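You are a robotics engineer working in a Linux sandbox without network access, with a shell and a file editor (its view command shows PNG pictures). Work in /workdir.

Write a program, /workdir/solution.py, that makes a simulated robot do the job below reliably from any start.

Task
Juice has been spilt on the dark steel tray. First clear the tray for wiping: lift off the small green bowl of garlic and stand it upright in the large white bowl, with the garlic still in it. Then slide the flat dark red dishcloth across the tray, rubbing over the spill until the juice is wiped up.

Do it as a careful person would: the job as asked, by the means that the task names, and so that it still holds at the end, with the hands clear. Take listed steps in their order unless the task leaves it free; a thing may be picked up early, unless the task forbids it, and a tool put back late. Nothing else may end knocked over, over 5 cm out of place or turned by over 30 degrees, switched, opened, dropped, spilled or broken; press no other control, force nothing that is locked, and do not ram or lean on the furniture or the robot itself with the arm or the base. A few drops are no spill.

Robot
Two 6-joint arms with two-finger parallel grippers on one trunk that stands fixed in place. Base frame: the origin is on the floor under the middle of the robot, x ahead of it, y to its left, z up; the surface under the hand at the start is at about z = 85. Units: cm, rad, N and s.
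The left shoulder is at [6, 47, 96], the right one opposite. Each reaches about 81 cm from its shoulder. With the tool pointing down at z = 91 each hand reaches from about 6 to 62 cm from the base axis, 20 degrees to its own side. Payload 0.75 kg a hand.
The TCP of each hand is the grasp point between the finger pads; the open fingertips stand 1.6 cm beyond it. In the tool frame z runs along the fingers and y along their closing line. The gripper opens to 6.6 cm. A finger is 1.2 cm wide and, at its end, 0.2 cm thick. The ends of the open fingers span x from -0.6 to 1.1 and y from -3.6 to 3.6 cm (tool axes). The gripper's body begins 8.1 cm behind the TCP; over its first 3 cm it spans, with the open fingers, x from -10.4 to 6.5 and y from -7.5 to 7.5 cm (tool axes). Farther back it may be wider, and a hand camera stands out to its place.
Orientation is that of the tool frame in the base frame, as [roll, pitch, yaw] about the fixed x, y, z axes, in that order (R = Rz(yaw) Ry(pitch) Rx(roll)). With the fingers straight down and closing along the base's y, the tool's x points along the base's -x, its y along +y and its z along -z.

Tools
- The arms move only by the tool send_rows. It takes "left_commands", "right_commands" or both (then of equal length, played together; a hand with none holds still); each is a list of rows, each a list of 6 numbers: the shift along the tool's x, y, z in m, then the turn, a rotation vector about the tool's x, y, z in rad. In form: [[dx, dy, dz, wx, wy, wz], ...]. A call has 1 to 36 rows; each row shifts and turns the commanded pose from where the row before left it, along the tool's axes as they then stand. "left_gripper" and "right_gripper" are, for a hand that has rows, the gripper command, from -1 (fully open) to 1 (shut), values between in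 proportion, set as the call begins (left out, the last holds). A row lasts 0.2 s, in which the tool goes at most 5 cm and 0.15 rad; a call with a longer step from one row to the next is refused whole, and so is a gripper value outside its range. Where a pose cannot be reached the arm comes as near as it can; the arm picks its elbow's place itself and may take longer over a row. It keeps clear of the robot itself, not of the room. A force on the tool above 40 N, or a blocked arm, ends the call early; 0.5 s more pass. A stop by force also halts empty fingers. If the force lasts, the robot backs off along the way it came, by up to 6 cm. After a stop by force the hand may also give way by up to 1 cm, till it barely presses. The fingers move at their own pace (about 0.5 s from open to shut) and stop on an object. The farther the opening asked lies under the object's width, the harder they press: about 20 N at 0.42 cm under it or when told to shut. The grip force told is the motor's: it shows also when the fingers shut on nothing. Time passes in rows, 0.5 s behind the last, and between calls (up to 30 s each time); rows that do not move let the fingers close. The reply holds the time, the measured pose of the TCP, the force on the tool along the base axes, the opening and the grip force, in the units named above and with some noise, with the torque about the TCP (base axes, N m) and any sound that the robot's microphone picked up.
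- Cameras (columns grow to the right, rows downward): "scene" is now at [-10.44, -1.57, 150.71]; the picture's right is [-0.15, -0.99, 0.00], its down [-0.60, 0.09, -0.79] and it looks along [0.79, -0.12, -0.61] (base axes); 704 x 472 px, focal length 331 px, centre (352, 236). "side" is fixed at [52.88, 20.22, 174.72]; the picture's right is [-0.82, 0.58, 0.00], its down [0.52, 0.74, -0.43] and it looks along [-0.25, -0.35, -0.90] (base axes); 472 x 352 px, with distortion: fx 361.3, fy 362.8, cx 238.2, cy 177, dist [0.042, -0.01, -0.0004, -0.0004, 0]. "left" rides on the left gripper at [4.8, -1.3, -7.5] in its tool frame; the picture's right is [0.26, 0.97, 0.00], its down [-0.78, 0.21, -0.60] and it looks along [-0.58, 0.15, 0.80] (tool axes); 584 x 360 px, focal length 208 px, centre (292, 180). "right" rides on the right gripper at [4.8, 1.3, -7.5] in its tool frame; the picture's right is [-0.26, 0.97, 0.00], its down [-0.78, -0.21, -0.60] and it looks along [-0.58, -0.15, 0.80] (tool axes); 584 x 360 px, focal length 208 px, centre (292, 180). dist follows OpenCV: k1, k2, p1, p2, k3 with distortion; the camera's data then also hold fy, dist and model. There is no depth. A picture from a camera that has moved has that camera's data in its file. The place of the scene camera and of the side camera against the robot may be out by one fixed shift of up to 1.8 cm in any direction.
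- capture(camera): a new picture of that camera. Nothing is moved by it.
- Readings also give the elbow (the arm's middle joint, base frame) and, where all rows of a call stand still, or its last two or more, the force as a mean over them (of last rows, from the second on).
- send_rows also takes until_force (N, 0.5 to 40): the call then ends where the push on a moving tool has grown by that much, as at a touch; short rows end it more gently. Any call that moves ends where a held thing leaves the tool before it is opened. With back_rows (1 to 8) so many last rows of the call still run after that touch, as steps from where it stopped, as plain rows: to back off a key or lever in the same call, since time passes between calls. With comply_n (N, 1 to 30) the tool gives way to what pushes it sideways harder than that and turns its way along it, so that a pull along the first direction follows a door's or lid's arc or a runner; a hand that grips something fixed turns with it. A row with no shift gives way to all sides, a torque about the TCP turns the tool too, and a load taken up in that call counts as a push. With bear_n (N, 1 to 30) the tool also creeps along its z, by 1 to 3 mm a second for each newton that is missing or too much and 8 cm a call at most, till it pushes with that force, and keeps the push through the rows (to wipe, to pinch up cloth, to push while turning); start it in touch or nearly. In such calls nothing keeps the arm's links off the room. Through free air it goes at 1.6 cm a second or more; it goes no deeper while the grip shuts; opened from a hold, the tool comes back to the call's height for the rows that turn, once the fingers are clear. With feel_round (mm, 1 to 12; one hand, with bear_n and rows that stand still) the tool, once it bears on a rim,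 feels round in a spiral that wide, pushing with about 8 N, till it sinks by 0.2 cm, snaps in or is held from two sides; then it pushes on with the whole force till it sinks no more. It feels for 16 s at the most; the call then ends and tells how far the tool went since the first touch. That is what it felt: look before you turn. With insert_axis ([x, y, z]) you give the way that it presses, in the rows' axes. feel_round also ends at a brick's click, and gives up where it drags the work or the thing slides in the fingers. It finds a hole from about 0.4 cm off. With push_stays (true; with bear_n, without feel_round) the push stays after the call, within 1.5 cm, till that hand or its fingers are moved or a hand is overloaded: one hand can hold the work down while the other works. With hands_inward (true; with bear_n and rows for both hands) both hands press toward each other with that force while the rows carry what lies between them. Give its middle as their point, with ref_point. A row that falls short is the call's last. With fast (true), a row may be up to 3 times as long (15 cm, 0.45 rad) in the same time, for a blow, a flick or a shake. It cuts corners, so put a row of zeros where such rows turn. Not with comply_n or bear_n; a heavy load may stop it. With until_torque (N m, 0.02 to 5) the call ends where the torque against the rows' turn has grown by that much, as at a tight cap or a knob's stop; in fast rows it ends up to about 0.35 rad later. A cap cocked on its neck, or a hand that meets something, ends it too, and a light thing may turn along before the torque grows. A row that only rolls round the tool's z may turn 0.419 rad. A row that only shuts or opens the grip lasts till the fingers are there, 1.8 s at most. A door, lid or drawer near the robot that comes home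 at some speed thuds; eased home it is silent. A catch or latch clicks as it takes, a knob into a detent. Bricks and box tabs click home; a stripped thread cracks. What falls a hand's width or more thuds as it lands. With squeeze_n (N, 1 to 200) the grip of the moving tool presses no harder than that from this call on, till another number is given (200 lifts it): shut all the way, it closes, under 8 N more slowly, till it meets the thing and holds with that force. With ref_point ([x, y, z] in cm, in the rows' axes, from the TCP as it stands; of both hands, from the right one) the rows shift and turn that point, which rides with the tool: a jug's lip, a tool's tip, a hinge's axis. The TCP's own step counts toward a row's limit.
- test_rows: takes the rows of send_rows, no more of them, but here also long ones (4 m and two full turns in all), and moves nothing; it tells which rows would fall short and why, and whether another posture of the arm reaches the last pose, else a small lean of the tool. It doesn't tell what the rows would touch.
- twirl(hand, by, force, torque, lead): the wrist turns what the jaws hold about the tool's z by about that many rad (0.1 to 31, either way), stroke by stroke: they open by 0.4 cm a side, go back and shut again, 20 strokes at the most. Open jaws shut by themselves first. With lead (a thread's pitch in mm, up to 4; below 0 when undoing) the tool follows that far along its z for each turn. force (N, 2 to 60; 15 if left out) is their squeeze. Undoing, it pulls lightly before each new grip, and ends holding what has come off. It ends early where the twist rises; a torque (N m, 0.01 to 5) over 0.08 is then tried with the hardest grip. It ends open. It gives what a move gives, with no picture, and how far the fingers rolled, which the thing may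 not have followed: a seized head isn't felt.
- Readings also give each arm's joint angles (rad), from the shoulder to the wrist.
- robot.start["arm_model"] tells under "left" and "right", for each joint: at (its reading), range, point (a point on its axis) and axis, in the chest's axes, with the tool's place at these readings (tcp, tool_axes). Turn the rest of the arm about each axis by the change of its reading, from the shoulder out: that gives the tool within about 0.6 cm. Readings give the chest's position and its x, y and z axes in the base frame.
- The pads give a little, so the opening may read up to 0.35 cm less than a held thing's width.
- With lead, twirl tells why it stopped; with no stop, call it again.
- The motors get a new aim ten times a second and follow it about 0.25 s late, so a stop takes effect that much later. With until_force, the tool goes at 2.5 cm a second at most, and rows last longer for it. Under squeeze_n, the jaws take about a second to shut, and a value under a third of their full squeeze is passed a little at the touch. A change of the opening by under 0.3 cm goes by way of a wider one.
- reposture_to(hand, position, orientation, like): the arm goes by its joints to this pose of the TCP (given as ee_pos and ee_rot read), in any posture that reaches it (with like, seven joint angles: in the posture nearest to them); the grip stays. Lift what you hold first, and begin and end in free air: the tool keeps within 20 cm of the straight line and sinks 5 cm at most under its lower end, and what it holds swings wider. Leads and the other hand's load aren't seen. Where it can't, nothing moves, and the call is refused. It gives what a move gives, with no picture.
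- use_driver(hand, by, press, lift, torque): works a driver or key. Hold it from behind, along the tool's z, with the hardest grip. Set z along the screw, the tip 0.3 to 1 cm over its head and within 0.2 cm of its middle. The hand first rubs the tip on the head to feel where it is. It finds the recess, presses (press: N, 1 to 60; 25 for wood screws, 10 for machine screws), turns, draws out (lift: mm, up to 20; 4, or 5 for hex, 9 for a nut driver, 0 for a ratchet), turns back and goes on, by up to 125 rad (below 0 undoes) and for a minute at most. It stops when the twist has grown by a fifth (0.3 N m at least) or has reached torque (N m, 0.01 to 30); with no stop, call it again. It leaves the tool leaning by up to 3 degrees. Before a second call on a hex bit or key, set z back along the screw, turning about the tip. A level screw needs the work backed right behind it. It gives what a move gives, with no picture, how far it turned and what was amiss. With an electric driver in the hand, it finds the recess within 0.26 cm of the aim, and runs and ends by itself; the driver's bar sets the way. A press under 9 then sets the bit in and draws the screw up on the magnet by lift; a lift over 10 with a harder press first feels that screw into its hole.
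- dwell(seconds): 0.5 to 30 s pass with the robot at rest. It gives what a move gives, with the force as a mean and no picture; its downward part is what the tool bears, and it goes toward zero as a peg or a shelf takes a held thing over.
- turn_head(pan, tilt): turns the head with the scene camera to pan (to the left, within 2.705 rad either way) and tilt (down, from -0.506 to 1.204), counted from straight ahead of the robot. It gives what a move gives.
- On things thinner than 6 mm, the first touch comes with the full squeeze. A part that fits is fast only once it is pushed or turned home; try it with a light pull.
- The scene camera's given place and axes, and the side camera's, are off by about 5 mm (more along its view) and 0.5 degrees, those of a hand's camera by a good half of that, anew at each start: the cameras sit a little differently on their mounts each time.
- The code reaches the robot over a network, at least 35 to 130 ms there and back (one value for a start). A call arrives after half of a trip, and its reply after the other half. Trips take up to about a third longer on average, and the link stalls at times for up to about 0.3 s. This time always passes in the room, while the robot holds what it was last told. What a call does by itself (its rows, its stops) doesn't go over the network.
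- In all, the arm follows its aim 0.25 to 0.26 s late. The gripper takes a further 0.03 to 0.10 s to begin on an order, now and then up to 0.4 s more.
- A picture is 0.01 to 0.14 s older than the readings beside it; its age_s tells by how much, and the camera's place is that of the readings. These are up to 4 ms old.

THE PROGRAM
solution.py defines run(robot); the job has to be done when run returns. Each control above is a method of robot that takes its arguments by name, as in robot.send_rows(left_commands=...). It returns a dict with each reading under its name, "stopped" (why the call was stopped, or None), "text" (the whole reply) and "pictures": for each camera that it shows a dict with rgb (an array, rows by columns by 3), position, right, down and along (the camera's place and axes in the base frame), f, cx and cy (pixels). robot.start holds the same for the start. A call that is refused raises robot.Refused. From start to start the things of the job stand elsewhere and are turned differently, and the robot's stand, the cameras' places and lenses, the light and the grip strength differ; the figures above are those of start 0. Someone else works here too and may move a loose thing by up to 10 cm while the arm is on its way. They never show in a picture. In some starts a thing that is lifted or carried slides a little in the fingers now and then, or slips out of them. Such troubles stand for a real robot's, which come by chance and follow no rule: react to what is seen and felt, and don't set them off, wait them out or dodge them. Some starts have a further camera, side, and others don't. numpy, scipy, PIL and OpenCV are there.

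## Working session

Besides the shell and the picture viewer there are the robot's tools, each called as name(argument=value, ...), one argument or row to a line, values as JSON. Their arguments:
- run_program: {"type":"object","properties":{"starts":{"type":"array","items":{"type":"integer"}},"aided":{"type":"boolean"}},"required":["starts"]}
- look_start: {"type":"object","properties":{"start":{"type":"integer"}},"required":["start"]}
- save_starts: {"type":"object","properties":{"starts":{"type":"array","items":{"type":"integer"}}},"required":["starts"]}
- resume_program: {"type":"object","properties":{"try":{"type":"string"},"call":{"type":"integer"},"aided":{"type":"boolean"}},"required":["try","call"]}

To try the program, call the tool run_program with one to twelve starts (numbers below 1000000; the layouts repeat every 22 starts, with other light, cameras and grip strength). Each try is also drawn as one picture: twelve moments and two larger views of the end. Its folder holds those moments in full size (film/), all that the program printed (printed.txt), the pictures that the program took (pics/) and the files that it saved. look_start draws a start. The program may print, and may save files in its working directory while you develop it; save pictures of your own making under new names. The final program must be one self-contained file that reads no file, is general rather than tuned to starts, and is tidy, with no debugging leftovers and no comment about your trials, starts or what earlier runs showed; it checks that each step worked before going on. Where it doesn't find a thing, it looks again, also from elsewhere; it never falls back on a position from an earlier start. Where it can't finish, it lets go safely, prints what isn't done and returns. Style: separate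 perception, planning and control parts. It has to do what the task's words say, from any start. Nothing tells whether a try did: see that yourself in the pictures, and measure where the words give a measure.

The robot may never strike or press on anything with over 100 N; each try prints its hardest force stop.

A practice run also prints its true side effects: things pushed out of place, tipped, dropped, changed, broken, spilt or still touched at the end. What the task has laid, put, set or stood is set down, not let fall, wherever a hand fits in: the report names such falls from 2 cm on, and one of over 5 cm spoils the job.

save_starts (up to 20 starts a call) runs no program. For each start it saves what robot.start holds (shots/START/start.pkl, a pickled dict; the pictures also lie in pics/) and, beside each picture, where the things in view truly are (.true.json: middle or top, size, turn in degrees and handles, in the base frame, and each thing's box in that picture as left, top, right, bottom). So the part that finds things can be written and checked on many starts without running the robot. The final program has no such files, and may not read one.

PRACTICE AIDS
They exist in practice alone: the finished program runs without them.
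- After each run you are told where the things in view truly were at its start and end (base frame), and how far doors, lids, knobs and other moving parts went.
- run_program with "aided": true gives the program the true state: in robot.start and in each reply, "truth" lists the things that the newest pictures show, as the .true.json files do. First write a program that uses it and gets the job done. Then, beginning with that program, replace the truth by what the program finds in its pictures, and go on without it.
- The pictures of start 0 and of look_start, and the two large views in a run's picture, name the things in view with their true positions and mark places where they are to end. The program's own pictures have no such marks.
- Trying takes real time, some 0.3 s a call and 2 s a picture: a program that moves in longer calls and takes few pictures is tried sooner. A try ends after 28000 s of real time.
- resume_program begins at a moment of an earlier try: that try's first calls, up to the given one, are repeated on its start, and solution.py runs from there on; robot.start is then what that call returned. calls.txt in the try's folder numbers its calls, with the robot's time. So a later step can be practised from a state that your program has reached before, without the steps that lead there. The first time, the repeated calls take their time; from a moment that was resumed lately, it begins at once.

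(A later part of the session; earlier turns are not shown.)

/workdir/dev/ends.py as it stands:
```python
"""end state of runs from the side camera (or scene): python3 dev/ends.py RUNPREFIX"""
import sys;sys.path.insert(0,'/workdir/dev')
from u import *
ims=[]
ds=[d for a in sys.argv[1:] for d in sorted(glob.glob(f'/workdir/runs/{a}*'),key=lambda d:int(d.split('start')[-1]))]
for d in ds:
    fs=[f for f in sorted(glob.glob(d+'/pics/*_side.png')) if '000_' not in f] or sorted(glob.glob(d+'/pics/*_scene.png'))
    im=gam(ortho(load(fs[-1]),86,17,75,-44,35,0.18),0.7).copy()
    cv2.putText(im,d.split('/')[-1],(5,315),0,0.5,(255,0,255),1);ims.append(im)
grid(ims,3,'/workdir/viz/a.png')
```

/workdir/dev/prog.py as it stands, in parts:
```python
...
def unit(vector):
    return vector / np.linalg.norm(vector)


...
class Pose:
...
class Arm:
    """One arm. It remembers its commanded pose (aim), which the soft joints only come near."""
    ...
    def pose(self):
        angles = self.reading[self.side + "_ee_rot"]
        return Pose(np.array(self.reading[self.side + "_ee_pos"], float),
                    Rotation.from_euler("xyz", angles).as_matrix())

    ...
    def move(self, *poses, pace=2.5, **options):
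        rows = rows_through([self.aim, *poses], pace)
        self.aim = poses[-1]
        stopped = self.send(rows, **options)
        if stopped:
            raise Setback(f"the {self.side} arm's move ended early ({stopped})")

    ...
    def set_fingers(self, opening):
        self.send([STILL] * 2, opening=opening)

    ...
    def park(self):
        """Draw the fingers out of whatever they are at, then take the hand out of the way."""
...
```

run_program(
  starts=[0,1,2,4,5,6,7,9,10,12],
  aided=true,
)

```text
start 0: the program ran to its end; ended at 31 s after 30 calls; force stops 0; side effects: garlic bowl was dropped, not set down; green bowl was let fall 6 cm into its place; picture: runs/015_start0/film.png
truly, at the start (base frame, cm): green bowl middle [56.5, 5.1, 88.0], turned -90.0 degrees; mince bowl top [41.4, -28.7, 85.7], turned 10.0 degrees; dark red dishcloth middle [41.7, 1.8, 86.0], its own corners [[35.6, 8.3, 85.7], [35.5, -4.2, 85.7], [36.0, -4.5, 86.3], [35.9, 8.0, 86.3]], 52% lying open; large white bowl middle [41.4, -28.7, 89.3], turned 10.0 degrees; cooker power key middle [35.3, 36.4, 91.0], slid to -0.0 (shut 0.0, open 0.2); cooker more key middle [35.3, 39.7, 91.0], slid to -0.0 (shut 0.0, open 0.2); chopper cord middle [57.8, 22.8, 95.5]; dark steel tray middle [50.5, 13.1, 85.8], turned -90.0 degrees; cooker less key middle [35.3, 42.8, 91.0], slid to -0.0 (shut 0.0, open 0.2); brown bowl middle [29.5, -50.5, 87.6], turned -90.0 degrees; steel stock pot middle [55.5, 47.4, 100.5], turned -90.0 degrees; black induction cooker middle [50.7, 47.3, 88.0], turned -90.0 degrees
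truly, at the end (base frame, cm): green bowl middle [47.7, -8.4, 88.5], turned -85.0 degrees; mince bowl top [41.4, -28.7, 85.7], turned 10.0 degrees; dark red dishcloth middle [41.7, 1.8, 86.0], its own corners [[35.6, 8.3, 85.7], [35.5, -4.2, 85.7], [36.0, -4.5, 86.3], [35.9, 8.0, 86.3]], 52% lying open; large white bowl middle [41.4, -28.7, 89.3], turned 10.0 degrees; cooker more key middle [35.3, 39.7, 91.0], slid to -0.0 (shut 0.0, open 0.2); cooker less key middle [35.3, 42.8, 91.0], slid to -0.0 (shut 0.0, open 0.2); cooker power key middle [35.3, 36.4, 91.0], slid to -0.0 (shut 0.0, open 0.2); dark steel tray middle [50.5, 13.1, 85.8], turned -90.0 degrees; chopper plug middle [75.2, -18.0, 92.8], turned -90.0 degrees; cooker plug middle [75.2, -29.0, 92.8], turned -90.0 degrees; cooker cord middle [74.9, 3.8, 85.7]; chopper cord middle [57.8, 22.8, 95.5]; teal chopper lid middle [33.1, 73.1, 99.2], turned -66.0 degrees; steel stock pot middle [55.5, 47.4, 100.5], turned -90.0 degrees; black induction cooker middle [50.7, 47.3, 88.0], turned -90.0 degrees; steel chopper bowl middle [33.1, 73.1, 91.6], turned -66.0 degrees
truly, parts that move: cooker power key slides from 0 (shut) to 2 (open) mm: -0 at the start, -0 to -0 on the way, -0 at the end; cooker more key slides from 0 (shut) to 2 (open) mm: -0 at the start, -0 to -0 on the way, -0 at the end; cooker less key slides from 0 (shut) to 2 (open) mm: -0 at the start, -0 to -0 on the way, -0 at the end
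DROP from [44.4, -10.98, 98.44] [([47.7, -8.4, 88.5], 22), ([41.4, -28.7, 89.3], 0)]

start 1: the program ran to its end; ended at 32 s after 30 calls; force stops 0; side effects: garlic bowl was dropped, not set down; green bowl was let fall 9 cm into its place; picture: runs/015_start1/film.png
truly, at the start (base frame, cm): green bowl middle [56.5, 5.1, 88.0], turned -90.0 degrees; mince bowl top [49.5, -24.6, 85.7], turned -61.0 degrees; dark red dishcloth middle [41.7, 1.8, 86.0], its own corners [[35.6, 8.2, 85.7], [35.5, -4.2, 85.7], [36.0, -4.5, 86.3], [35.9, 8.0, 86.3]], 52% lying open; crescent key middle [31.8, 72.4, 117.3], slid to -0.0 (shut 0.0, open 0.3); round middle key middle [33.1, 73.1, 117.3], slid to -0.0 (shut 0.0, open 0.3); pulse key middle [34.4, 73.8, 117.3], slid to -0.0 (shut 0.0, open 0.3); teal chopper motor middle [31.2, 72.1, 108.3], turned -152.0 degrees; teal chopper lid middle [33.1, 73.1, 99.2], turned -66.0 degrees; steel chopper bowl middle [33.1, 73.1, 91.6], turned -66.0 degrees; white chopper spindle middle [33.1, 73.1, 93.1], turned -90.0 degrees; large white bowl middle [49.5, -24.6, 89.3], turned -61.0 degrees; cooker less key middle [35.3, 42.8, 91.0], slid to -0.0 (shut 0.0, open 0.2); cooker more key middle [35.3, 39.7, 91.0], slid to -0.0 (shut 0.0, open 0.2); steel stock pot middle [55.5, 47.4, 100.5], turned -90.0 degrees; cooker power key middle [35.3, 36.4, 91.0], slid to -0.0 (shut 0.0, open 0.2); dark steel tray middle [50.5, 13.1, 85.8], turned -90.0 degrees
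truly, at the end (base frame, cm): green bowl middle [50.6, -7.9, 88.7], turned -92.0 degrees; mince bowl top [49.5, -24.6, 85.7], turned -61.0 degrees; dark red dishcloth middle [41.7, 1.8, 86.0], its own corners [[35.6, 8.2, 85.7], [35.5, -4.2, 85.7], [36.0, -4.5, 86.3], [35.9, 8.0, 86.3]], 52% lying open; large white bowl middle [49.5, -24.6, 89.3], turned -61.0 degrees; cooker more key middle [35.3, 39.7, 91.0], slid to -0.0 (shut 0.0, open 0.2); cooker less key middle [35.3, 42.8, 91.0], slid to -0.0 (shut 0.0, open 0.2); cooker power key middle [35.3, 36.4, 91.0], slid to -0.0 (shut 0.0, open 0.2); dark steel tray middle [50.5, 13.1, 85.8], turned -90.0 degrees; chopper plug middle [75.2, -18.0, 92.8], turned -90.0 degrees; cooker plug middle [75.2, -29.0, 92.8], turned -90.0 degrees; cooker cord middle [74.9, 3.8, 85.7]; crescent key middle [31.8, 72.4, 117.3], slid to -0.0 (shut 0.0, open 0.3); chopper cord middle [57.8, 22.8, 95.5]; teal chopper motor middle [31.2, 72.1, 108.3], turned -152.0 degrees; round middle key middle [33.1, 73.1, 117.3], slid to -0.0 (shut 0.0, open 0.3); pulse key middle [34.4, 73.8, 117.3], slid to -0.0 (shut 0.0, open 0.3)
truly, parts that move: crescent key slides from 0 (shut) to 3 (open) mm: -0 at the start, -0 to -0 on the way, -0 at the end; round middle key slides from 0 (shut) to 3 (open) mm: -0 at the start, -0 to -0 on the way, -0 at the end; pulse key slides from 0 (shut) to 3 (open) mm: -0 at the start, -0 to -0 on the way, -0 at the end; cooker less key slides from 0 (shut) to 2 (open) mm: -0 at the start, -0 to -0 on the way, -0 at the end; cooker more key slides from 0 (shut) to 2 (open) mm: -0 at the start, -0 to -0 on the way, -0 at the end; cooker power key slides from 0 (shut) to 2 (open) mm: -0 at the start, -0 to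 -0 on the way, -0 at the end
DROP from [48.15, -10.52, 100.29] [([50.6, -7.9, 88.7], 28), ([49.5, -24.6, 89.3], 0)]

start 2: the program ran to its end; ended at 62 s after 56 calls; force stops 0; side effects: spilled 4 ml or g; garlic bowl was dropped, not set down; red cloth was laid on the spill, not wiped over it; something was spilt; green bowl was let fall 12 cm into its place; picture: runs/015_start2/film.png
truly, at the start (base frame, cm): green bowl middle [56.5, 5.1, 88.0], turned -90.0 degrees; mince bowl top [28.4, -28.3, 85.7], turned 98.0 degrees; dark red dishcloth middle [41.7, 1.8, 86.0], its own corners [[35.6, 8.3, 85.7], [35.5, -4.2, 85.7], [36.0, -4.5, 86.3], [35.9, 8.0, 86.3]], 52% lying open; crescent key middle [31.8, 72.4, 117.3], slid to -0.0 (shut 0.0, open 0.3); round middle key middle [33.1, 73.1, 117.3], slid to -0.0 (shut 0.0, open 0.3); pulse key middle [34.4, 73.8, 117.3], slid to -0.0 (shut 0.0, open 0.3); teal chopper motor middle [31.2, 72.1, 108.3], turned -152.0 degrees; teal chopper lid middle [33.1, 73.1, 99.2], turned -66.0 degrees; steel chopper bowl middle [33.1, 73.1, 91.6], turned -66.0 degrees; white chopper spindle middle [33.1, 73.1, 93.1], turned -90.0 degrees; large white bowl middle [28.4, -28.3, 89.3], turned 98.0 degrees; cooker less key middle [35.3, 42.8, 91.0], slid to -0.0 (shut 0.0, open 0.2); cooker more key middle [35.3, 39.7, 91.0], slid to -0.0 (shut 0.0, open 0.2); steel stock pot middle [55.5, 47.4, 100.5], turned -90.0 degrees; cooker power key middle [35.3, 36.4, 91.0], slid to -0.0 (shut 0.0, open 0.2); black induction cooker middle [50.7, 47.3, 88.0], turned -90.0 degrees
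truly, at the end (base frame, cm): green bowl middle [39.4, -13.7, 87.6], turned -96.0 degrees; mince bowl top [28.4, -28.3, 85.7], turned 98.0 degrees; dark red dishcloth middle [41.3, 1.6, 86.0], its own corners [[35.7, 8.5, 85.7], [34.8, -4.0, 85.7], [35.3, -4.2, 86.3], [35.9, 8.2, 86.3]], 54% lying open; large white bowl middle [28.4, -28.3, 89.3], turned 98.0 degrees; cooker more key middle [35.3, 39.7, 91.0], slid to -0.0 (shut 0.0, open 0.2); cooker less key middle [35.3, 42.8, 91.0], slid to -0.0 (shut 0.0, open 0.2); cooker power key middle [35.3, 36.4, 91.0], slid to -0.0 (shut 0.0, open 0.2); crescent key middle [31.8, 72.4, 117.3], slid to -0.0 (shut 0.0, open 0.3); teal chopper motor middle [31.2, 72.1, 108.3], turned -152.0 degrees; round middle key middle [33.1, 73.1, 117.3], slid to -0.0 (shut 0.0, open 0.3); brown bowl middle [29.5, -50.5, 87.6], turned -90.0 degrees; pulse key middle [34.4, 73.8, 117.3], slid to -0.0 (shut 0.0, open 0.3); dark steel tray middle [50.5, 13.1, 85.8], turned -90.0 degrees; teal chopper lid middle [33.1, 73.1, 99.2], turned -66.0 degrees; steel stock pot middle [55.5, 47.4, 100.5], turned -90.0 degrees; chopper plug middle [75.2, -18.0, 92.8], turned -90.0 degrees
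truly, parts that move: crescent key slides from 0 (shut) to 3 (open) mm: -0 at the start, -0 to -0 on the way, -0 at the end; round middle key slides from 0 (shut) to 3 (open) mm: -0 at the start, -0 to -0 on the way, -0 at the end; pulse key slides from 0 (shut) to 3 (open) mm: -0 at the start, -0 to -0 on the way, -0 at the end; cooker less key slides from 0 (shut) to 2 (open) mm: -0 at the start, -0 to -0 on the way, -0 at the end; cooker more key slides from 0 (shut) to 2 (open) mm: -0 at the start, -0 to -0 on the way, -0 at the end; cooker power key slides from 0 (shut) to 2 (open) mm: -0 at the start, -0 to -0 on the way, -0 at the end
DROP from [36.37, -17.24, 101.78] [([39.4, -13.7, 87.6], 0), ([28.4, -28.3, 89.3], 0)]

start 4: the program ran to its end; ended at 30 s after 30 calls; force stops 0; side effects: garlic bowl was dropped, not set down; green bowl was let fall 9 cm into its place; picture: runs/015_start4/film.png
truly, at the start (base frame, cm): green bowl middle [56.5, 5.1, 88.0], turned -90.0 degrees; mince bowl top [47.5, -29.7, 85.7], turned -102.0 degrees; dark red dishcloth middle [41.7, 1.8, 86.0], its own corners [[35.6, 8.2, 85.7], [35.5, -4.2, 85.7], [36.0, -4.5, 86.3], [35.9, 8.0, 86.3]], 52% lying open; crescent key middle [31.8, 72.4, 117.3], slid to -0.0 (shut 0.0, open 0.3); round middle key middle [33.1, 73.1, 117.3], slid to -0.0 (shut 0.0, open 0.3); pulse key middle [34.4, 73.8, 117.3], slid to -0.0 (shut 0.0, open 0.3); teal chopper motor middle [31.2, 72.1, 108.3], turned -152.0 degrees; teal chopper lid middle [33.1, 73.1, 99.2], turned -66.0 degrees; steel chopper bowl middle [33.1, 73.1, 91.6], turned -66.0 degrees; white chopper spindle middle [33.1, 73.1, 93.1], turned -90.0 degrees; large white bowl middle [47.5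, -29.7, 89.3], turned -102.0 degrees; cooker less key middle [35.3, 42.8, 91.0], slid to -0.0 (shut 0.0, open 0.2); cooker more key middle [35.3, 39.7, 91.0], slid to -0.0 (shut 0.0, open 0.2); steel stock pot middle [55.5, 47.4, 100.5], turned -90.0 degrees; cooker power key middle [35.3, 36.4, 91.0], slid to -0.0 (shut 0.0, open 0.2); dark steel tray middle [50.5, 13.1, 85.8], turned -90.0 degrees
truly, at the end (base frame, cm): green bowl middle [50.3, -11.8, 87.6], turned -100.0 degrees; mince bowl top [47.5, -29.7, 85.7], turned -102.0 degrees; dark red dishcloth middle [41.7, 1.8, 86.0], its own corners [[35.6, 8.2, 85.7], [35.5, -4.2, 85.7], [36.0, -4.5, 86.3], [35.9, 8.0, 86.3]], 52% lying open; large white bowl middle [47.5, -29.7, 89.3], turned -102.0 degrees; cooker more key middle [35.3, 39.7, 91.0], slid to -0.0 (shut 0.0, open 0.2); cooker less key middle [35.3, 42.8, 91.0], slid to -0.0 (shut 0.0, open 0.2); cooker power key middle [35.3, 36.4, 91.0], slid to -0.0 (shut 0.0, open 0.2); chopper plug middle [75.2, -18.0, 92.8], turned -90.0 degrees; cooker plug middle [75.2, -29.0, 92.8], turned -90.0 degrees; dark steel tray middle [50.5, 13.1, 85.8], turned -90.0 degrees; crescent key middle [31.8, 72.4, 117.3], slid to -0.0 (shut 0.0, open 0.3); teal chopper motor middle [31.2, 72.1, 108.3], turned -152.0 degrees; round middle key middle [33.1, 73.1, 117.3], slid to -0.0 (shut 0.0, open 0.3); pulse key middle [34.4, 73.8, 117.3], slid to -0.0 (shut 0.0, open 0.3); cooker cord middle [74.9, 3.8, 85.7]; teal chopper lid middle [33.1, 73.1, 99.2], turned -66.0 degrees
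truly, parts that move: crescent key slides from 0 (shut) to 3 (open) mm: -0 at the start, -0 to -0 on the way, -0 at the end; round middle key slides from 0 (shut) to 3 (open) mm: -0 at the start, -0 to -0 on the way, -0 at the end; pulse key slides from 0 (shut) to 3 (open) mm: -0 at the start, -0 to -0 on the way, -0 at the end; cooker less key slides from 0 (shut) to 2 (open) mm: -0 at the start, -0 to -0 on the way, -0 at the end; cooker more key slides from 0 (shut) to 2 (open) mm: -0 at the start, -0 to -0 on the way, -0 at the end; cooker power key slides from 0 (shut) to 2 (open) mm: -0 at the start, -0 to -0 on the way, -0 at the end
DROP from [46.19, -14.8, 100.85] [([50.3, -11.8, 87.6], 0), ([47.5, -29.7, 89.3], 0)]

start 5: the program ran to its end; ended at 32 s after 30 calls; force stops 0; side effects: garlic bowl was dropped, not set down; green bowl was let fall 11 cm into its place; picture: runs/015_start5/film.png
truly, at the start (base frame, cm): green bowl middle [56.5, 5.1, 88.0], turned -90.0 degrees; mince bowl top [46.1, -29.6, 85.7], turned -73.0 degrees; dark red dishcloth middle [41.7, 1.8, 86.0], its own corners [[35.6, 8.2, 85.7], [35.5, -4.2, 85.7], [36.0, -4.5, 86.3], [35.9, 8.0, 86.3]], 52% lying open; crescent key middle [31.8, 72.4, 117.3], slid to -0.0 (shut 0.0, open 0.3); round middle key middle [33.1, 73.1, 117.3], slid to -0.0 (shut 0.0, open 0.3); pulse key middle [34.4, 73.8, 117.3], slid to -0.0 (shut 0.0, open 0.3); teal chopper motor middle [31.2, 72.1, 108.3], turned -152.0 degrees; teal chopper lid middle [33.1, 73.1, 99.2], turned -66.0 degrees; steel chopper bowl middle [33.1, 73.1, 91.6], turned -66.0 degrees; white chopper spindle middle [33.1, 73.1, 93.1], turned -90.0 degrees; large white bowl middle [46.1,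 -29.6, 89.3], turned -73.0 degrees; cooker less key middle [35.3, 42.8, 91.0], slid to -0.0 (shut 0.0, open 0.2); cooker more key middle [35.3, 39.7, 91.0], slid to -0.0 (shut 0.0, open 0.2); steel stock pot middle [55.5, 47.4, 100.5], turned -90.0 degrees; cooker power key middle [35.3, 36.4, 91.0], slid to -0.0 (shut 0.0, open 0.2); black induction cooker middle [50.7, 47.3, 88.0], turned -90.0 degrees
truly, at the end (base frame, cm): green bowl middle [49.1, -14.9, 87.6], turned -112.0 degrees; mince bowl top [46.1, -29.7, 85.7], turned -72.0 degrees; dark red dishcloth middle [41.7, 1.8, 86.0], its own corners [[35.6, 8.2, 85.7], [35.5, -4.2, 85.7], [36.0, -4.5, 86.3], [35.9, 8.0, 86.3]], 52% lying open; large white bowl middle [46.1, -29.7, 89.3], turned -72.0 degrees; cooker more key middle [35.3, 39.7, 91.0], slid to -0.0 (shut 0.0, open 0.2); cooker less key middle [35.3, 42.8, 91.0], slid to -0.0 (shut 0.0, open 0.2); cooker power key middle [35.3, 36.4, 91.0], slid to -0.0 (shut 0.0, open 0.2); chopper plug middle [75.2, -18.0, 92.8], turned -90.0 degrees; cooker plug middle [75.2, -29.0, 92.8], turned -90.0 degrees; crescent key middle [31.8, 72.4, 117.3], slid to -0.0 (shut 0.0, open 0.3); teal chopper motor middle [31.2, 72.1, 108.3], turned -152.0 degrees; round middle key middle [33.1, 73.1, 117.3], slid to -0.0 (shut 0.0, open 0.3); pulse key middle [34.4, 73.8, 117.3], slid to -0.0 (shut 0.0, open 0.3); dark steel tray middle [50.5, 13.1, 85.8], turned -90.0 degrees; brown bowl middle [29.5, -50.5, 87.6], turned -90.0 degrees; teal chopper lid middle [33.1, 73.1, 99.2], turned -66.0 degrees
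truly, parts that move: crescent key slides from 0 (shut) to 3 (open) mm: -0 at the start, -0 to -0 on the way, -0 at the end; round middle key slides from 0 (shut) to 3 (open) mm: -0 at the start, -0 to -0 on the way, -0 at the end; pulse key slides from 0 (shut) to 3 (open) mm: -0 at the start, -0 to -0 on the way, -0 at the end; cooker less key slides from 0 (shut) to 2 (open) mm: -0 at the start, -0 to -0 on the way, -0 at the end; cooker more key slides from 0 (shut) to 2 (open) mm: -0 at the start, -0 to -0 on the way, -0 at the end; cooker power key slides from 0 (shut) to 2 (open) mm: -0 at the start, -0 to -0 on the way, -0 at the end
DROP from [44.86, -19.54, 101.26] [([49.1, -14.9, 87.6], 0), ([46.1, -29.7, 89.3], 0)]

start 6: the program ran to its end; ended at 34 s after 30 calls; force stops 0; side effects: garlic bowl was dropped, not set down; green bowl was let fall 9 cm into its place; picture: runs/015_start6/film.png
truly, at the start (base frame, cm): green bowl middle [56.5, 5.1, 88.0], turned -90.0 degrees; mince bowl top [43.1, -26.7, 85.7], turned 172.0 degrees; dark red dishcloth middle [41.7, 1.8, 86.0], its own corners [[35.6, 8.3, 85.7], [35.5, -4.2, 85.7], [36.0, -4.5, 86.3], [35.9, 8.0, 86.3]], 52% lying open; cooker power key middle [35.3, 36.4, 91.0], slid to -0.0 (shut 0.0, open 0.2); dark steel tray middle [50.5, 13.1, 85.8], turned -90.0 degrees; cooker more key middle [35.3, 39.7, 91.0], slid to -0.0 (shut 0.0, open 0.2); large white bowl middle [43.1, -26.7, 89.3], turned 172.0 degrees; chopper cord middle [57.8, 22.8, 95.5]; cooker less key middle [35.3, 42.8, 91.0], slid to -0.0 (shut 0.0, open 0.2)
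truly, at the end (base frame, cm): green bowl middle [44.5, -23.3, 89.0], turned -93.0 degrees; dark red dishcloth middle [41.7, 1.8, 86.0], its own corners [[35.6, 8.3, 85.7], [35.5, -4.2, 85.7], [36.0, -4.5, 86.3], [35.9, 8.0, 86.3]], 52% lying open; large white bowl middle [43.1, -26.7, 89.3], turned 172.0 degrees; cooker more key middle [35.3, 39.7, 91.0], slid to -0.0 (shut 0.0, open 0.2); cooker less key middle [35.3, 42.8, 91.0], slid to -0.0 (shut 0.0, open 0.2); cooker power key middle [35.3, 36.4, 91.0], slid to -0.0 (shut 0.0, open 0.2); chopper plug middle [75.2, -18.0, 92.8], turned -90.0 degrees; cooker plug middle [75.2, -29.0, 92.8], turned -90.0 degrees; brown bowl middle [29.5, -50.5, 87.6], turned -90.0 degrees; teal chopper lid middle [33.1, 73.1, 99.2], turned -66.0 degrees; steel stock pot middle [55.5, 47.4, 100.5], turned -90.0 degrees; black induction cooker middle [50.7, 47.3, 88.0], turned -90.0 degrees; dark steel tray middle [50.5, 13.1, 85.8], turned -90.0 degrees; steel chopper bowl middle [33.1, 73.1, 91.6], turned -66.0 degrees; top right drawer unit drawer middle [48.2, -52.5, 72.1], slid to 0.0 (shut 0.0, open 49.5); soup spoon middle [36.0, -62.0, 85.9], turned -2.0 degrees
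truly, parts that move: cooker power key slides from 0 (shut) to 2 (open) mm: -0 at the start, -0 to -0 on the way, -0 at the end; cooker more key slides from 0 (shut) to 2 (open) mm: -0 at the start, -0 to -0 on the way, -0 at the end; cooker less key slides from 0 (shut) to 2 (open) mm: -0 at the start, -0 to -0 on the way, -0 at the end; top right drawer unit drawer slides from 0 (shut) to 495 (open) mm: 0 at the start, 0 to 0 on the way, 0 at the end
DROP from [42.25, -21.69, 100.96] [([44.5, -23.3, 89.0], 14), ([43.1, -26.7, 89.3], 0)]

start 7: the program ran to its end; ended at 32 s after 30 calls; force stops 0; side effects: garlic bowl was dropped, not set down; green bowl was let fall 9 cm into its place; picture: runs/015_start7/film.png
truly, at the start (base frame, cm): green bowl middle [56.5, 5.1, 88.0], turned -90.0 degrees; mince bowl top [36.3, -25.3, 85.7], turned 176.0 degrees; dark red dishcloth middle [41.7, 1.8, 86.0], its own corners [[35.6, 8.2, 85.7], [35.5, -4.2, 85.7], [36.0, -4.5, 86.3], [35.9, 8.0, 86.3]], 52% lying open; crescent key middle [31.8, 72.4, 117.3], slid to -0.0 (shut 0.0, open 0.3); round middle key middle [33.1, 73.1, 117.3], slid to -0.0 (shut 0.0, open 0.3); pulse key middle [34.4, 73.8, 117.3], slid to -0.0 (shut 0.0, open 0.3); teal chopper motor middle [31.2, 72.1, 108.3], turned -152.0 degrees; teal chopper lid middle [33.1, 73.1, 99.2], turned -66.0 degrees; large white bowl middle [36.3, -25.3, 89.3], turned 176.0 degrees; steel chopper bowl middle [33.1, 73.1, 91.6], turned -66.0 degrees; white chopper spindle middle [33.1, 73.1, 93.1], turned -90.0 degrees; cooker less key middle [35.3, 42.8, 91.0], slid to -0.0 (shut 0.0, open 0.2); cooker more key middle [35.3, 39.7, 91.0], slid to -0.0 (shut 0.0, open 0.2);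 steel stock pot middle [55.5, 47.4, 100.5], turned -90.0 degrees; cooker power key middle [35.3, 36.4, 91.0], slid to -0.0 (shut 0.0, open 0.2); dark steel tray middle [50.5, 13.1, 85.8], turned -90.0 degrees
truly, at the end (base frame, cm): green bowl middle [38.0, -21.0, 89.4], turned -85.0 degrees; mince bowl top [36.3, -25.3, 85.7], turned 176.0 degrees; dark red dishcloth middle [41.7, 1.8, 86.0], its own corners [[35.6, 8.2, 85.7], [35.5, -4.2, 85.7], [36.0, -4.5, 86.3], [35.9, 8.0, 86.3]], 52% lying open; large white bowl middle [36.3, -25.3, 89.3], turned 176.0 degrees; cooker more key middle [35.3, 39.7, 91.0], slid to -0.0 (shut 0.0, open 0.2); cooker less key middle [35.3, 42.8, 91.0], slid to -0.0 (shut 0.0, open 0.2); cooker power key middle [35.3, 36.4, 91.0], slid to -0.0 (shut 0.0, open 0.2); brown bowl middle [29.5, -50.5, 87.6], turned -90.0 degrees; crescent key middle [31.8, 72.4, 117.3], slid to -0.0 (shut 0.0, open 0.3); teal chopper motor middle [31.2, 72.1, 108.3], turned -152.0 degrees; round middle key middle [33.1, 73.1, 117.3], slid to -0.0 (shut 0.0, open 0.3); pulse key middle [34.4, 73.8, 117.3], slid to -0.0 (shut 0.0, open 0.3); teal chopper lid middle [33.1, 73.1, 99.2], turned -66.0 degrees; steel stock pot middle [55.5, 47.4, 100.5], turned -90.0 degrees; black induction cooker middle [50.7, 47.3, 88.0], turned -90.0 degrees; chopper plug middle [75.2, -18.0, 92.8], turned -90.0 degrees
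truly, parts that move: crescent key slides from 0 (shut) to 3 (open) mm: -0 at the start, -0 to -0 on the way, -0 at the end; round middle key slides from 0 (shut) to 3 (open) mm: -0 at the start, -0 to -0 on the way, -0 at the end; pulse key slides from 0 (shut) to 3 (open) mm: -0 at the start, -0 to -0 on the way, -0 at the end; cooker less key slides from 0 (shut) to 2 (open) mm: -0 at the start, -0 to -0 on the way, -0 at the end; cooker more key slides from 0 (shut) to 2 (open) mm: -0 at the start, -0 to -0 on the way, -0 at the end; cooker power key slides from 0 (shut) to 2 (open) mm: -0 at the start, -0 to -0 on the way, -0 at the end
DROP from [35.65, -22.3, 101.29] [([38.0, -21.0, 89.4], 31), ([36.3, -25.3, 89.3], 0)]

start 9: the program ran to its end; ended at 33 s after 30 calls; force stops 0; side effects: garlic bowl was dropped, not set down; green bowl was let fall 7 cm into its place; picture: runs/015_start9/film.png
truly, at the start (base frame, cm): green bowl middle [56.5, 5.1, 88.0], turned -90.0 degrees; mince bowl top [46.5, -26.5, 85.7], turned -29.0 degrees; dark red dishcloth middle [41.7, 1.8, 86.0], its own corners [[35.6, 8.2, 85.7], [35.5, -4.2, 85.7], [36.0, -4.5, 86.3], [35.9, 8.0, 86.3]], 52% lying open; crescent key middle [31.8, 72.4, 117.3], slid to -0.0 (shut 0.0, open 0.3); round middle key middle [33.1, 73.1, 117.3], slid to -0.0 (shut 0.0, open 0.3); pulse key middle [34.4, 73.8, 117.3], slid to -0.0 (shut 0.0, open 0.3); teal chopper motor middle [31.2, 72.1, 108.3], turned -152.0 degrees; teal chopper lid middle [33.1, 73.1, 99.2], turned -66.0 degrees; steel chopper bowl middle [33.1, 73.1, 91.6], turned -66.0 degrees; white chopper spindle middle [33.1, 73.1, 93.1], turned -90.0 degrees; large white bowl middle [46.5,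 -26.5, 89.3], turned -29.0 degrees; cooker less key middle [35.3, 42.8, 91.0], slid to -0.0 (shut 0.0, open 0.2); cooker more key middle [35.3, 39.7, 91.0], slid to -0.0 (shut 0.0, open 0.2); steel stock pot middle [55.5, 47.4, 100.5], turned -90.0 degrees; cooker power key middle [35.3, 36.4, 91.0], slid to -0.0 (shut 0.0, open 0.2); dark steel tray middle [50.5, 13.1, 85.8], turned -90.0 degrees
truly, at the end (base frame, cm): green bowl middle [45.4, -11.5, 87.6], turned -61.0 degrees; mince bowl top [46.4, -26.6, 85.7], turned -28.0 degrees; dark red dishcloth middle [41.7, 1.8, 86.0], its own corners [[35.6, 8.2, 85.7], [35.5, -4.2, 85.7], [36.0, -4.5, 86.3], [35.9, 8.0, 86.3]], 52% lying open; large white bowl middle [46.4, -26.6, 89.3], turned -28.0 degrees; cooker more key middle [35.3, 39.7, 91.0], slid to -0.0 (shut 0.0, open 0.2); cooker less key middle [35.3, 42.8, 91.0], slid to -0.0 (shut 0.0, open 0.2); cooker power key middle [35.3, 36.4, 91.0], slid to -0.0 (shut 0.0, open 0.2); chopper plug middle [75.2, -18.0, 92.8], turned -90.0 degrees; cooker plug middle [75.2, -29.0, 92.8], turned -90.0 degrees; crescent key middle [31.8, 72.4, 117.3], slid to -0.0 (shut 0.0, open 0.3); teal chopper motor middle [31.2, 72.1, 108.3], turned -152.0 degrees; round middle key middle [33.1, 73.1, 117.3], slid to -0.0 (shut 0.0, open 0.3); pulse key middle [34.4, 73.8, 117.3], slid to -0.0 (shut 0.0, open 0.3); brown bowl middle [29.5, -50.5, 87.6], turned -90.0 degrees; dark steel tray middle [50.5, 13.1, 85.8], turned -90.0 degrees; teal chopper lid middle [33.1, 73.1, 99.2], turned -66.0 degrees
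truly, parts that move: crescent key slides from 0 (shut) to 3 (open) mm: -0 at the start, -0 to -0 on the way, -0 at the end; round middle key slides from 0 (shut) to 3 (open) mm: -0 at the start, -0 to -0 on the way, -0 at the end; pulse key slides from 0 (shut) to 3 (open) mm: -0 at the start, -0 to -0 on the way, -0 at the end; cooker less key slides from 0 (shut) to 2 (open) mm: -0 at the start, -0 to -0 on the way, -0 at the end; cooker more key slides from 0 (shut) to 2 (open) mm: -0 at the start, -0 to -0 on the way, -0 at the end; cooker power key slides from 0 (shut) to 2 (open) mm: -0 at the start, -0 to -0 on the way, -0 at the end
DROP from [44.33, -19.69, 101.15] [([45.4, -11.5, 87.6], 0), ([46.4, -26.6, 89.3], 0)]

start 10: the program ran to its end; ended at 33 s after 30 calls; force stops 0; side effects: garlic bowl is still touched; picture: runs/015_start10/film.png
truly, at the start (base frame, cm): green bowl middle [56.5, 5.1, 88.0], turned -90.0 degrees; mince bowl top [49.3, -19.9, 85.7], turned -175.0 degrees; dark red dishcloth middle [41.7, 1.8, 86.0], its own corners [[35.6, 8.2, 85.7], [35.5, -4.2, 85.7], [36.0, -4.5, 86.3], [35.9, 8.0, 86.3]], 52% lying open; crescent key middle [31.8, 72.4, 117.3], slid to -0.0 (shut 0.0, open 0.3); round middle key middle [33.1, 73.1, 117.3], slid to -0.0 (shut 0.0, open 0.3); pulse key middle [34.4, 73.8, 117.3], slid to -0.0 (shut 0.0, open 0.3); teal chopper motor middle [31.2, 72.1, 108.3], turned -152.0 degrees; teal chopper lid middle [33.1, 73.1, 99.2], turned -66.0 degrees; steel chopper bowl middle [33.1, 73.1, 91.6], turned -66.0 degrees; white chopper spindle middle [33.1, 73.1, 93.1], turned -90.0 degrees; large white bowl middle [49.3, -19.9, 89.3], turned -175.0 degrees; cooker less key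 middle [35.3, 42.8, 91.0], slid to -0.0 (shut 0.0, open 0.2); cooker more key middle [35.3, 39.7, 91.0], slid to -0.0 (shut 0.0, open 0.2); steel stock pot middle [55.5, 47.4, 100.5], turned -90.0 degrees; cooker power key middle [35.3, 36.4, 91.0], slid to -0.0 (shut 0.0, open 0.2); dark steel tray middle [50.5, 13.1, 85.8], turned -90.0 degrees
truly, at the end (base frame, cm): green bowl middle [49.4, -9.9, 96.6], turned -99.0 degrees; mince bowl top [49.3, -19.9, 85.7], turned -175.0 degrees; dark red dishcloth middle [41.7, 1.8, 86.0], its own corners [[35.6, 8.2, 85.7], [35.5, -4.2, 85.7], [36.0, -4.5, 86.3], [35.9, 8.0, 86.3]], 52% lying open; large white bowl middle [49.3, -19.9, 89.3], turned -175.0 degrees; cooker more key middle [35.3, 39.7, 91.0], slid to -0.0 (shut 0.0, open 0.2); cooker less key middle [35.3, 42.8, 91.0], slid to -0.0 (shut 0.0, open 0.2); cooker power key middle [35.3, 36.4, 91.0], slid to -0.0 (shut 0.0, open 0.2); chopper plug middle [75.2, -18.0, 92.8], turned -90.0 degrees; dark steel tray middle [50.5, 13.1, 85.8], turned -90.0 degrees; cooker plug middle [75.2, -29.0, 92.8], turned -90.0 degrees; crescent key middle [31.8, 72.4, 117.3], slid to -0.0 (shut 0.0, open 0.3); teal chopper motor middle [31.2, 72.1, 108.3], turned -152.0 degrees; round middle key middle [33.1, 73.1, 117.3], slid to -0.0 (shut 0.0, open 0.3); pulse key middle [34.4, 73.8, 117.3], slid to -0.0 (shut 0.0, open 0.3); cooker cord middle [74.9, 3.8, 85.7]; teal chopper lid middle [33.1, 73.1, 99.2], turned -66.0 degrees
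truly, parts that move: crescent key slides from 0 (shut) to 3 (open) mm: -0 at the start, -0 to -0 on the way, -0 at the end; round middle key slides from 0 (shut) to 3 (open) mm: -0 at the start, -0 to -0 on the way, -0 at the end; pulse key slides from 0 (shut) to 3 (open) mm: -0 at the start, -0 to -0 on the way, -0 at the end; cooker less key slides from 0 (shut) to 2 (open) mm: -0 at the start, -0 to -0 on the way, -0 at the end; cooker more key slides from 0 (shut) to 2 (open) mm: -0 at the start, -0 to -0 on the way, -0 at the end; cooker power key slides from 0 (shut) to 2 (open) mm: -0 at the start, -0 to -0 on the way, -0 at the end
DROP from [45.55, -13.7, 100.61] [([49.4, -9.9, 96.6], 7), ([49.3, -19.9, 89.3], 0)]

start 12: the program ran to its end; ended at 32 s after 30 calls; force stops 0; side effects: garlic bowl was dropped, not set down; green bowl was let fall 7 cm into its place; picture: runs/015_start12/film.png
truly, at the start (base frame, cm): green bowl middle [56.5, 5.1, 88.0], turned -90.0 degrees; mince bowl top [45.7, -22.1, 85.7], turned -149.0 degrees; dark red dishcloth middle [41.7, 1.8, 86.0], its own corners [[35.6, 8.2, 85.7], [35.5, -4.2, 85.7], [36.0, -4.5, 86.3], [35.9, 8.0, 86.3]], 52% lying open; crescent key middle [31.8, 72.4, 117.3], slid to -0.0 (shut 0.0, open 0.3); round middle key middle [33.1, 73.1, 117.3], slid to -0.0 (shut 0.0, open 0.3); pulse key middle [34.4, 73.8, 117.3], slid to -0.0 (shut 0.0, open 0.3); teal chopper motor middle [31.2, 72.1, 108.3], turned -152.0 degrees; teal chopper lid middle [33.1, 73.1, 99.2], turned -66.0 degrees; steel chopper bowl middle [33.1, 73.1, 91.6], turned -66.0 degrees; white chopper spindle middle [33.1, 73.1, 93.1], turned -90.0 degrees; large white bowl middle [45.7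, -22.1, 89.3], turned -149.0 degrees; cooker less key middle [35.3, 42.8, 91.0], slid to -0.0 (shut 0.0, open 0.2); cooker more key middle [35.3, 39.7, 91.0], slid to -0.0 (shut 0.0, open 0.2); steel stock pot middle [55.5, 47.4, 100.5], turned -90.0 degrees; cooker power key middle [35.3, 36.4, 91.0], slid to -0.0 (shut 0.0, open 0.2); dark steel tray middle [50.5, 13.1, 85.8], turned -90.0 degrees
truly, at the end (base frame, cm): green bowl middle [47.0, -17.6, 89.5], turned -96.0 degrees; mince bowl top [45.7, -22.1, 85.7], turned -149.0 degrees; dark red dishcloth middle [41.7, 1.8, 86.0], its own corners [[35.6, 8.2, 85.7], [35.5, -4.2, 85.7], [36.0, -4.5, 86.3], [35.9, 8.0, 86.3]], 52% lying open; large white bowl middle [45.7, -22.1, 89.3], turned -149.0 degrees; cooker more key middle [35.3, 39.7, 91.0], slid to -0.0 (shut 0.0, open 0.2); cooker less key middle [35.3, 42.8, 91.0], slid to -0.0 (shut 0.0, open 0.2); cooker power key middle [35.3, 36.4, 91.0], slid to -0.0 (shut 0.0, open 0.2); chopper plug middle [75.2, -18.0, 92.8], turned -90.0 degrees; cooker plug middle [75.2, -29.0, 92.8], turned -90.0 degrees; crescent key middle [31.8, 72.4, 117.3], slid to -0.0 (shut 0.0, open 0.3); teal chopper motor middle [31.2, 72.1, 108.3], turned -152.0 degrees; round middle key middle [33.1, 73.1, 117.3], slid to -0.0 (shut 0.0, open 0.3); pulse key middle [34.4, 73.8, 117.3], slid to -0.0 (shut 0.0, open 0.3); dark steel tray middle [50.5, 13.1, 85.8], turned -90.0 degrees; brown bowl middle [29.5, -50.5, 87.6], turned -90.0 degrees; teal chopper lid middle [33.1, 73.1, 99.2], turned -66.0 degrees
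truly, parts that move: crescent key slides from 0 (shut) to 3 (open) mm: -0 at the start, -0 to -0 on the way, -0 at the end; round middle key slides from 0 (shut) to 3 (open) mm: -0 at the start, -0 to -0 on the way, -0 at the end; pulse key slides from 0 (shut) to 3 (open) mm: -0 at the start, -0 to -0 on the way, -0 at the end; cooker less key slides from 0 (shut) to 2 (open) mm: -0 at the start, -0 to -0 on the way, -0 at the end; cooker more key slides from 0 (shut) to 2 (open) mm: -0 at the start, -0 to -0 on the way, -0 at the end; cooker power key slides from 0 (shut) to 2 (open) mm: -0 at the start, -0 to -0 on the way, -0 at the end
DROP from [43.63, -19.29, 100.85] [([47.0, -17.6, 89.5], 36), ([45.7, -22.1, 89.3], 0)]
```

```bash
cd /workdir; python3 dev/ends.py 015; sed -n 22,75p runs/015_start2/log.txt | cut -c1-190 | grep -v "^1[0-9] r"
```

```text
20 r 5 t 24.6 [51.84, 0.75, 90.92] F [21.6, 22.9, -5.3] w 0.31 24.7 q4 0.942 
21 capture right G[56.0, 4.1, 90.8] tilt 16 yaw -94.0
 * held Rim[-0.41  5.3   0.71] n[ 0.01  0.29 -0.96] s0.49 base Rim[55.47  3.93 93.24] n[-0.2  -0.21  0.96] s0.49 tilt 16.67
 * overlap 2.48
22 r 6 t 26.6 [47.47, -3.72, 92.8] F [-1.6, -2.1, -10.0] w 0.29 25.2 q4 0.846 
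23 capture right G[51.4, -0.1, 89.5] tilt 3 yaw -95.0
 * held Rim[-0.35  5.23  2.15] n[ 0.02  0.3  -0.95] s0.54 base Rim[51.6   0.07 91.98] n[0.03 0.05 1.  ] s0.54 tilt 3.65
 * overlap 1.11
Starting the step again: the green bowl has slid in the fingers.
24 r 9 t 28.0 [47.52, -3.67, 92.85] F [4.6, 4.0, 0.0] w 0.31 25.2 q4 0.846 stopped in row 3 (right hand): the force on the tool changed by as much as was asked; the commanded pose now l
25 r 10 t 29.1 [47.42, -3.78, 92.45] F [-8.9, -8.6, -5.6] w 0.31 25.0 q4 0.859 stopped in row 2 (right hand): the force on the tool changed by as much as was asked; the commanded pose now l
26 capture right G[51.3, -0.2, 89.1] tilt 3 yaw -95.0
27 r 2 t 30.4 [47.42, -3.78, 92.7] F [-13.3, -14.1, -4.7] w 1.5 0.1 q4 0.85 
28 capture right G[51.1, -0.3, 88.0] tilt 0 yaw -95.0
29 r 7 t 32.6 [46.9, -4.3, 99.35] F [-9.4, -8.3, -7.1] w 1.5 0.1 q4 0.637 
30 r 15 t 36.2 [21.01, -39.67, 112.96] F [6.7, 5.8, 8.1] w 1.5 0.0 q4 1.878 
31 capture scene
32 capture side
 * scene Rim[51.17 -0.15 90.7 ] n[0. 0. 1.] s0.66 Rim[ 28.5 -28.3  93.6] n[0. 0. 1.] s0.50
33 r 17 t 40.8 [45.34, -6.62, 101.57] F [2.2, 1.7, 6.1] w 2.99 0.1 q4 1.051 
34 capture right
 * look Rim[51.48 -0.37 90.63] n[-0.    0.01  1.  ] s0.89 lean 18.99
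 * shift [ 0.22 -0.71  0.  ] relay None
 * garlic 0.90
35 r 8 t 43.1 [46.88, -4.86, 93.38] F [0.9, 0.1, 5.7] w 2.99 0.0 q4 1.114 
36 capture right
 * look Rim[51.3  -0.16 90.59] n[-0.    0.01  1.  ] s0.61 lean 19.00
37 r 4 t 44.7 [47.55, -4.11, 89.21] F [-15.4, -14.6, 0.1] w 2.99 0.1 q4 1.107 
38 capture right
 * look Rim[51.22 -0.1  90.5 ] n[-0.01  0.01  1.  ] s0.46 lean 19.00
 * pinch error [ 0.14  0.26 -0.17]
39 r 2 t 46.1 [47.69, -3.93, 89.26] F [-16.7, -16.5, -1.4] w 1.6 0.0 q4 1.093 
40 r 1 t 47.5 [47.73, -3.87, 89.17] F [3.8, 4.3, 5.6] w 0.32 7.8 q4 1.096 
41 r 1 t 48.4 [47.73, -3.87, 89.15] F [3.2, 4.1, 4.6] w 0.32 7.8 q4 1.096 
42 r 1 t 49.2 [47.73, -3.87, 89.15] F [3.7, 3.8, 6.0] w 0.32 8.3 q4 1.096 
43 r 1 t 50.5 [47.72, -3.87, 89.14] F [2.9, 3.3, 5.1] w 0.32 10.7 q4 1.096 
44 r 1 t 51.8 [47.72, -3.87, 89.14] F [0.3, 1.9, 3.4] w 0.31 14.4 q4 1.096 
45 r 1 t 52.6 [47.72, -3.87, 89.14] F [1.4, 1.9, 2.8] w 0.31 25.3 q4 1.096 
46 r 5 t 54.3 [46.53, -5.04, 90.96] F [16.9, 17.3, -4.4] w 0.31 25.2 q4 1.126 
47 capture right G[49.9, -1.5, 89.8] tilt 1 yaw -95.0 C[41.3, 1.6, 86.0] tilt None yaw None
 * held Rim[0.12 5.29 0.29] n[ 0.01  0.3  -0.96] s0.50 base Rim[50.03 -1.28 92.28] n[-0.01  0.    1.  ] s0.50 tilt 0.61
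 * overlap 2.95
48 r 2 t 55.4 [46.51, -4.96, 94.7] F [-19.0, -17.8, -6.5] w 0.31 24.5 q4 0.977 
49 capture right G[49.8, -1.3, 93.4] tilt 2 yaw -95.0
 * held Rim[0.1  5.3  0.36] n[ 0.01  0.29 -0.96] s0.49 base Rim[50.05 -1.15 95.77] n[0.01 0.02 1.  ] s0.49 tilt 1.54
 * overlap 2.86
50 capture scene
 * sight Rim[ 28.4  -28.72  93.6 ] n[0. 0. 1.] s0.50 Rim[50.61 -1.4  95.76] n[0.03 0.02 1.  ] s0.37
```

View /workdir/viz/a.png

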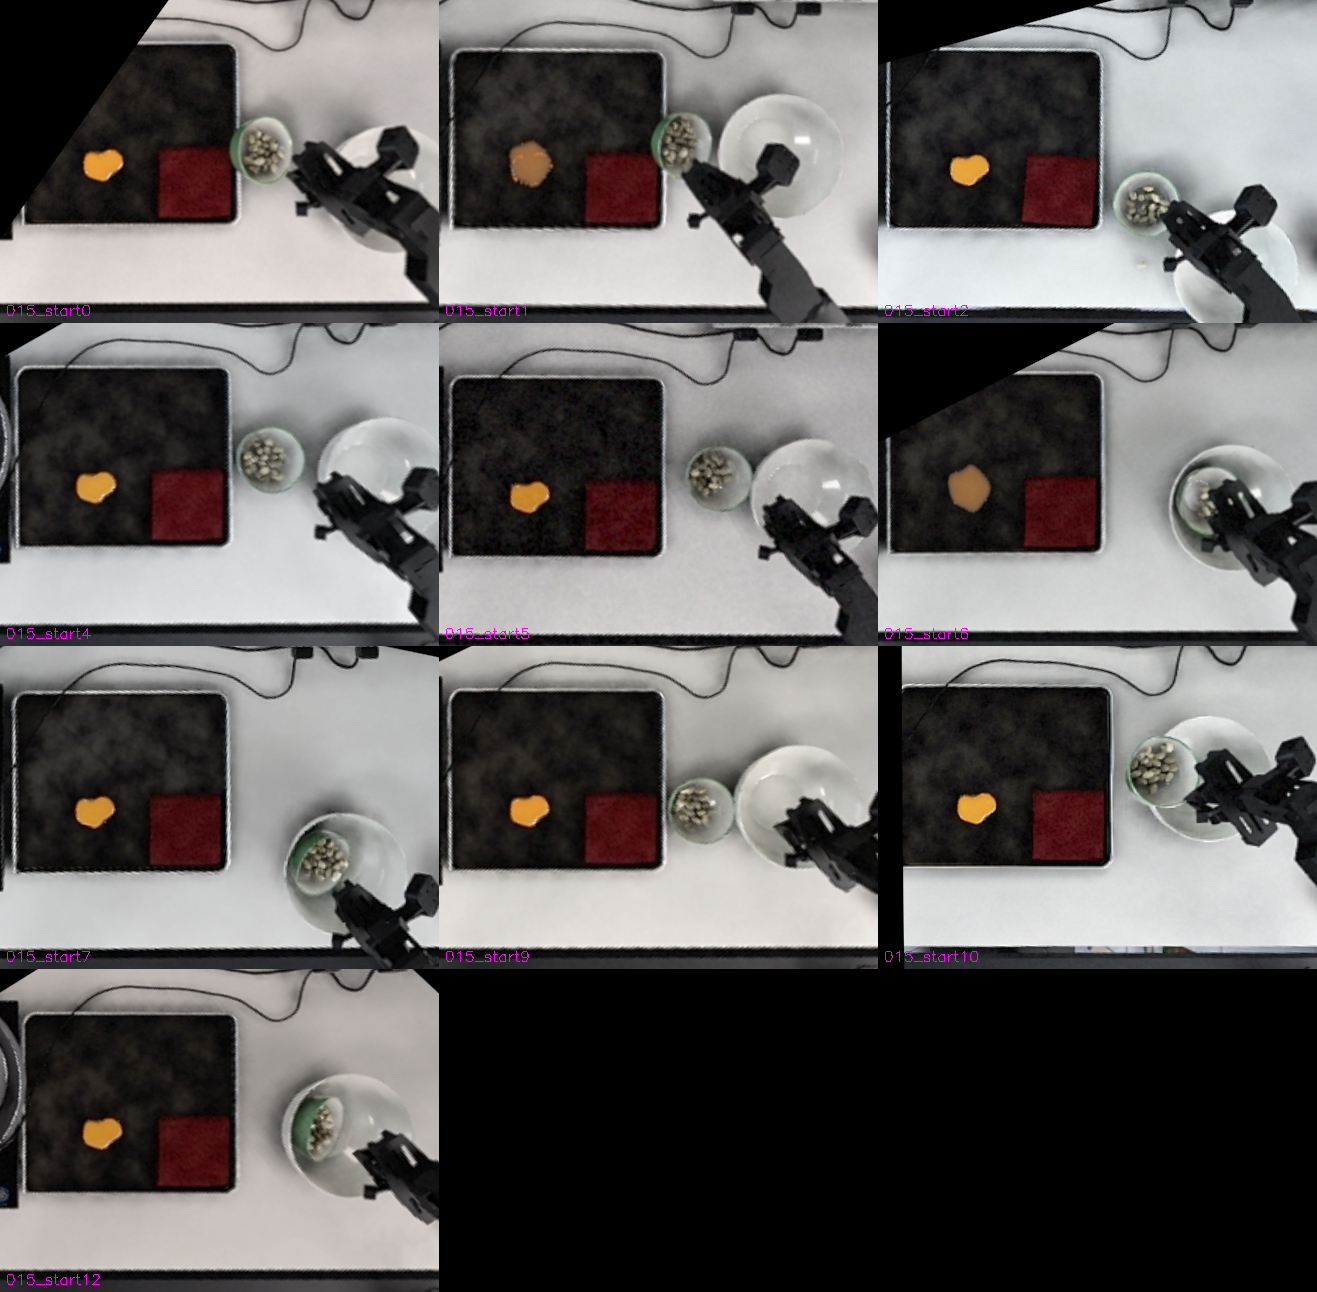

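```bash
cd /workdir; rm dev/drop.json; cat dev/prog.py > solution.py; cat >> solution.py <<'E'

def run(robot):
    import pickle
    r=Arm(robot,'right');l=Arm(robot,'left');l.park()
    robot.turn_head(pan=-0.2,tilt=1.0)
    cam=robot.capture(camera='scene')['pictures']['scene']
    p=np.array([36.,-16,106]);v=unit(p-cam['position'])
    z=unit(np.array([0.5,0.85,0])-v*(np.array([0.5,0.85,0])@v))
    out=[]
    for x in (-v,np.cross(v,z)):
        axes=np.column_stack([x,np.cross(z,x),z])
        try: r.move(Pose(p,axes),opening=3.0)
        except Setback as e: print(e)
        r.set_fingers(3.0)
        c=robot.capture(camera='scene')['pictures']['scene']
        out.append((c,r.pose.position,r.pose.axes))
    pickle.dump(out,open('hand.pkl','wb'))
E
```

```text
(no output)
```

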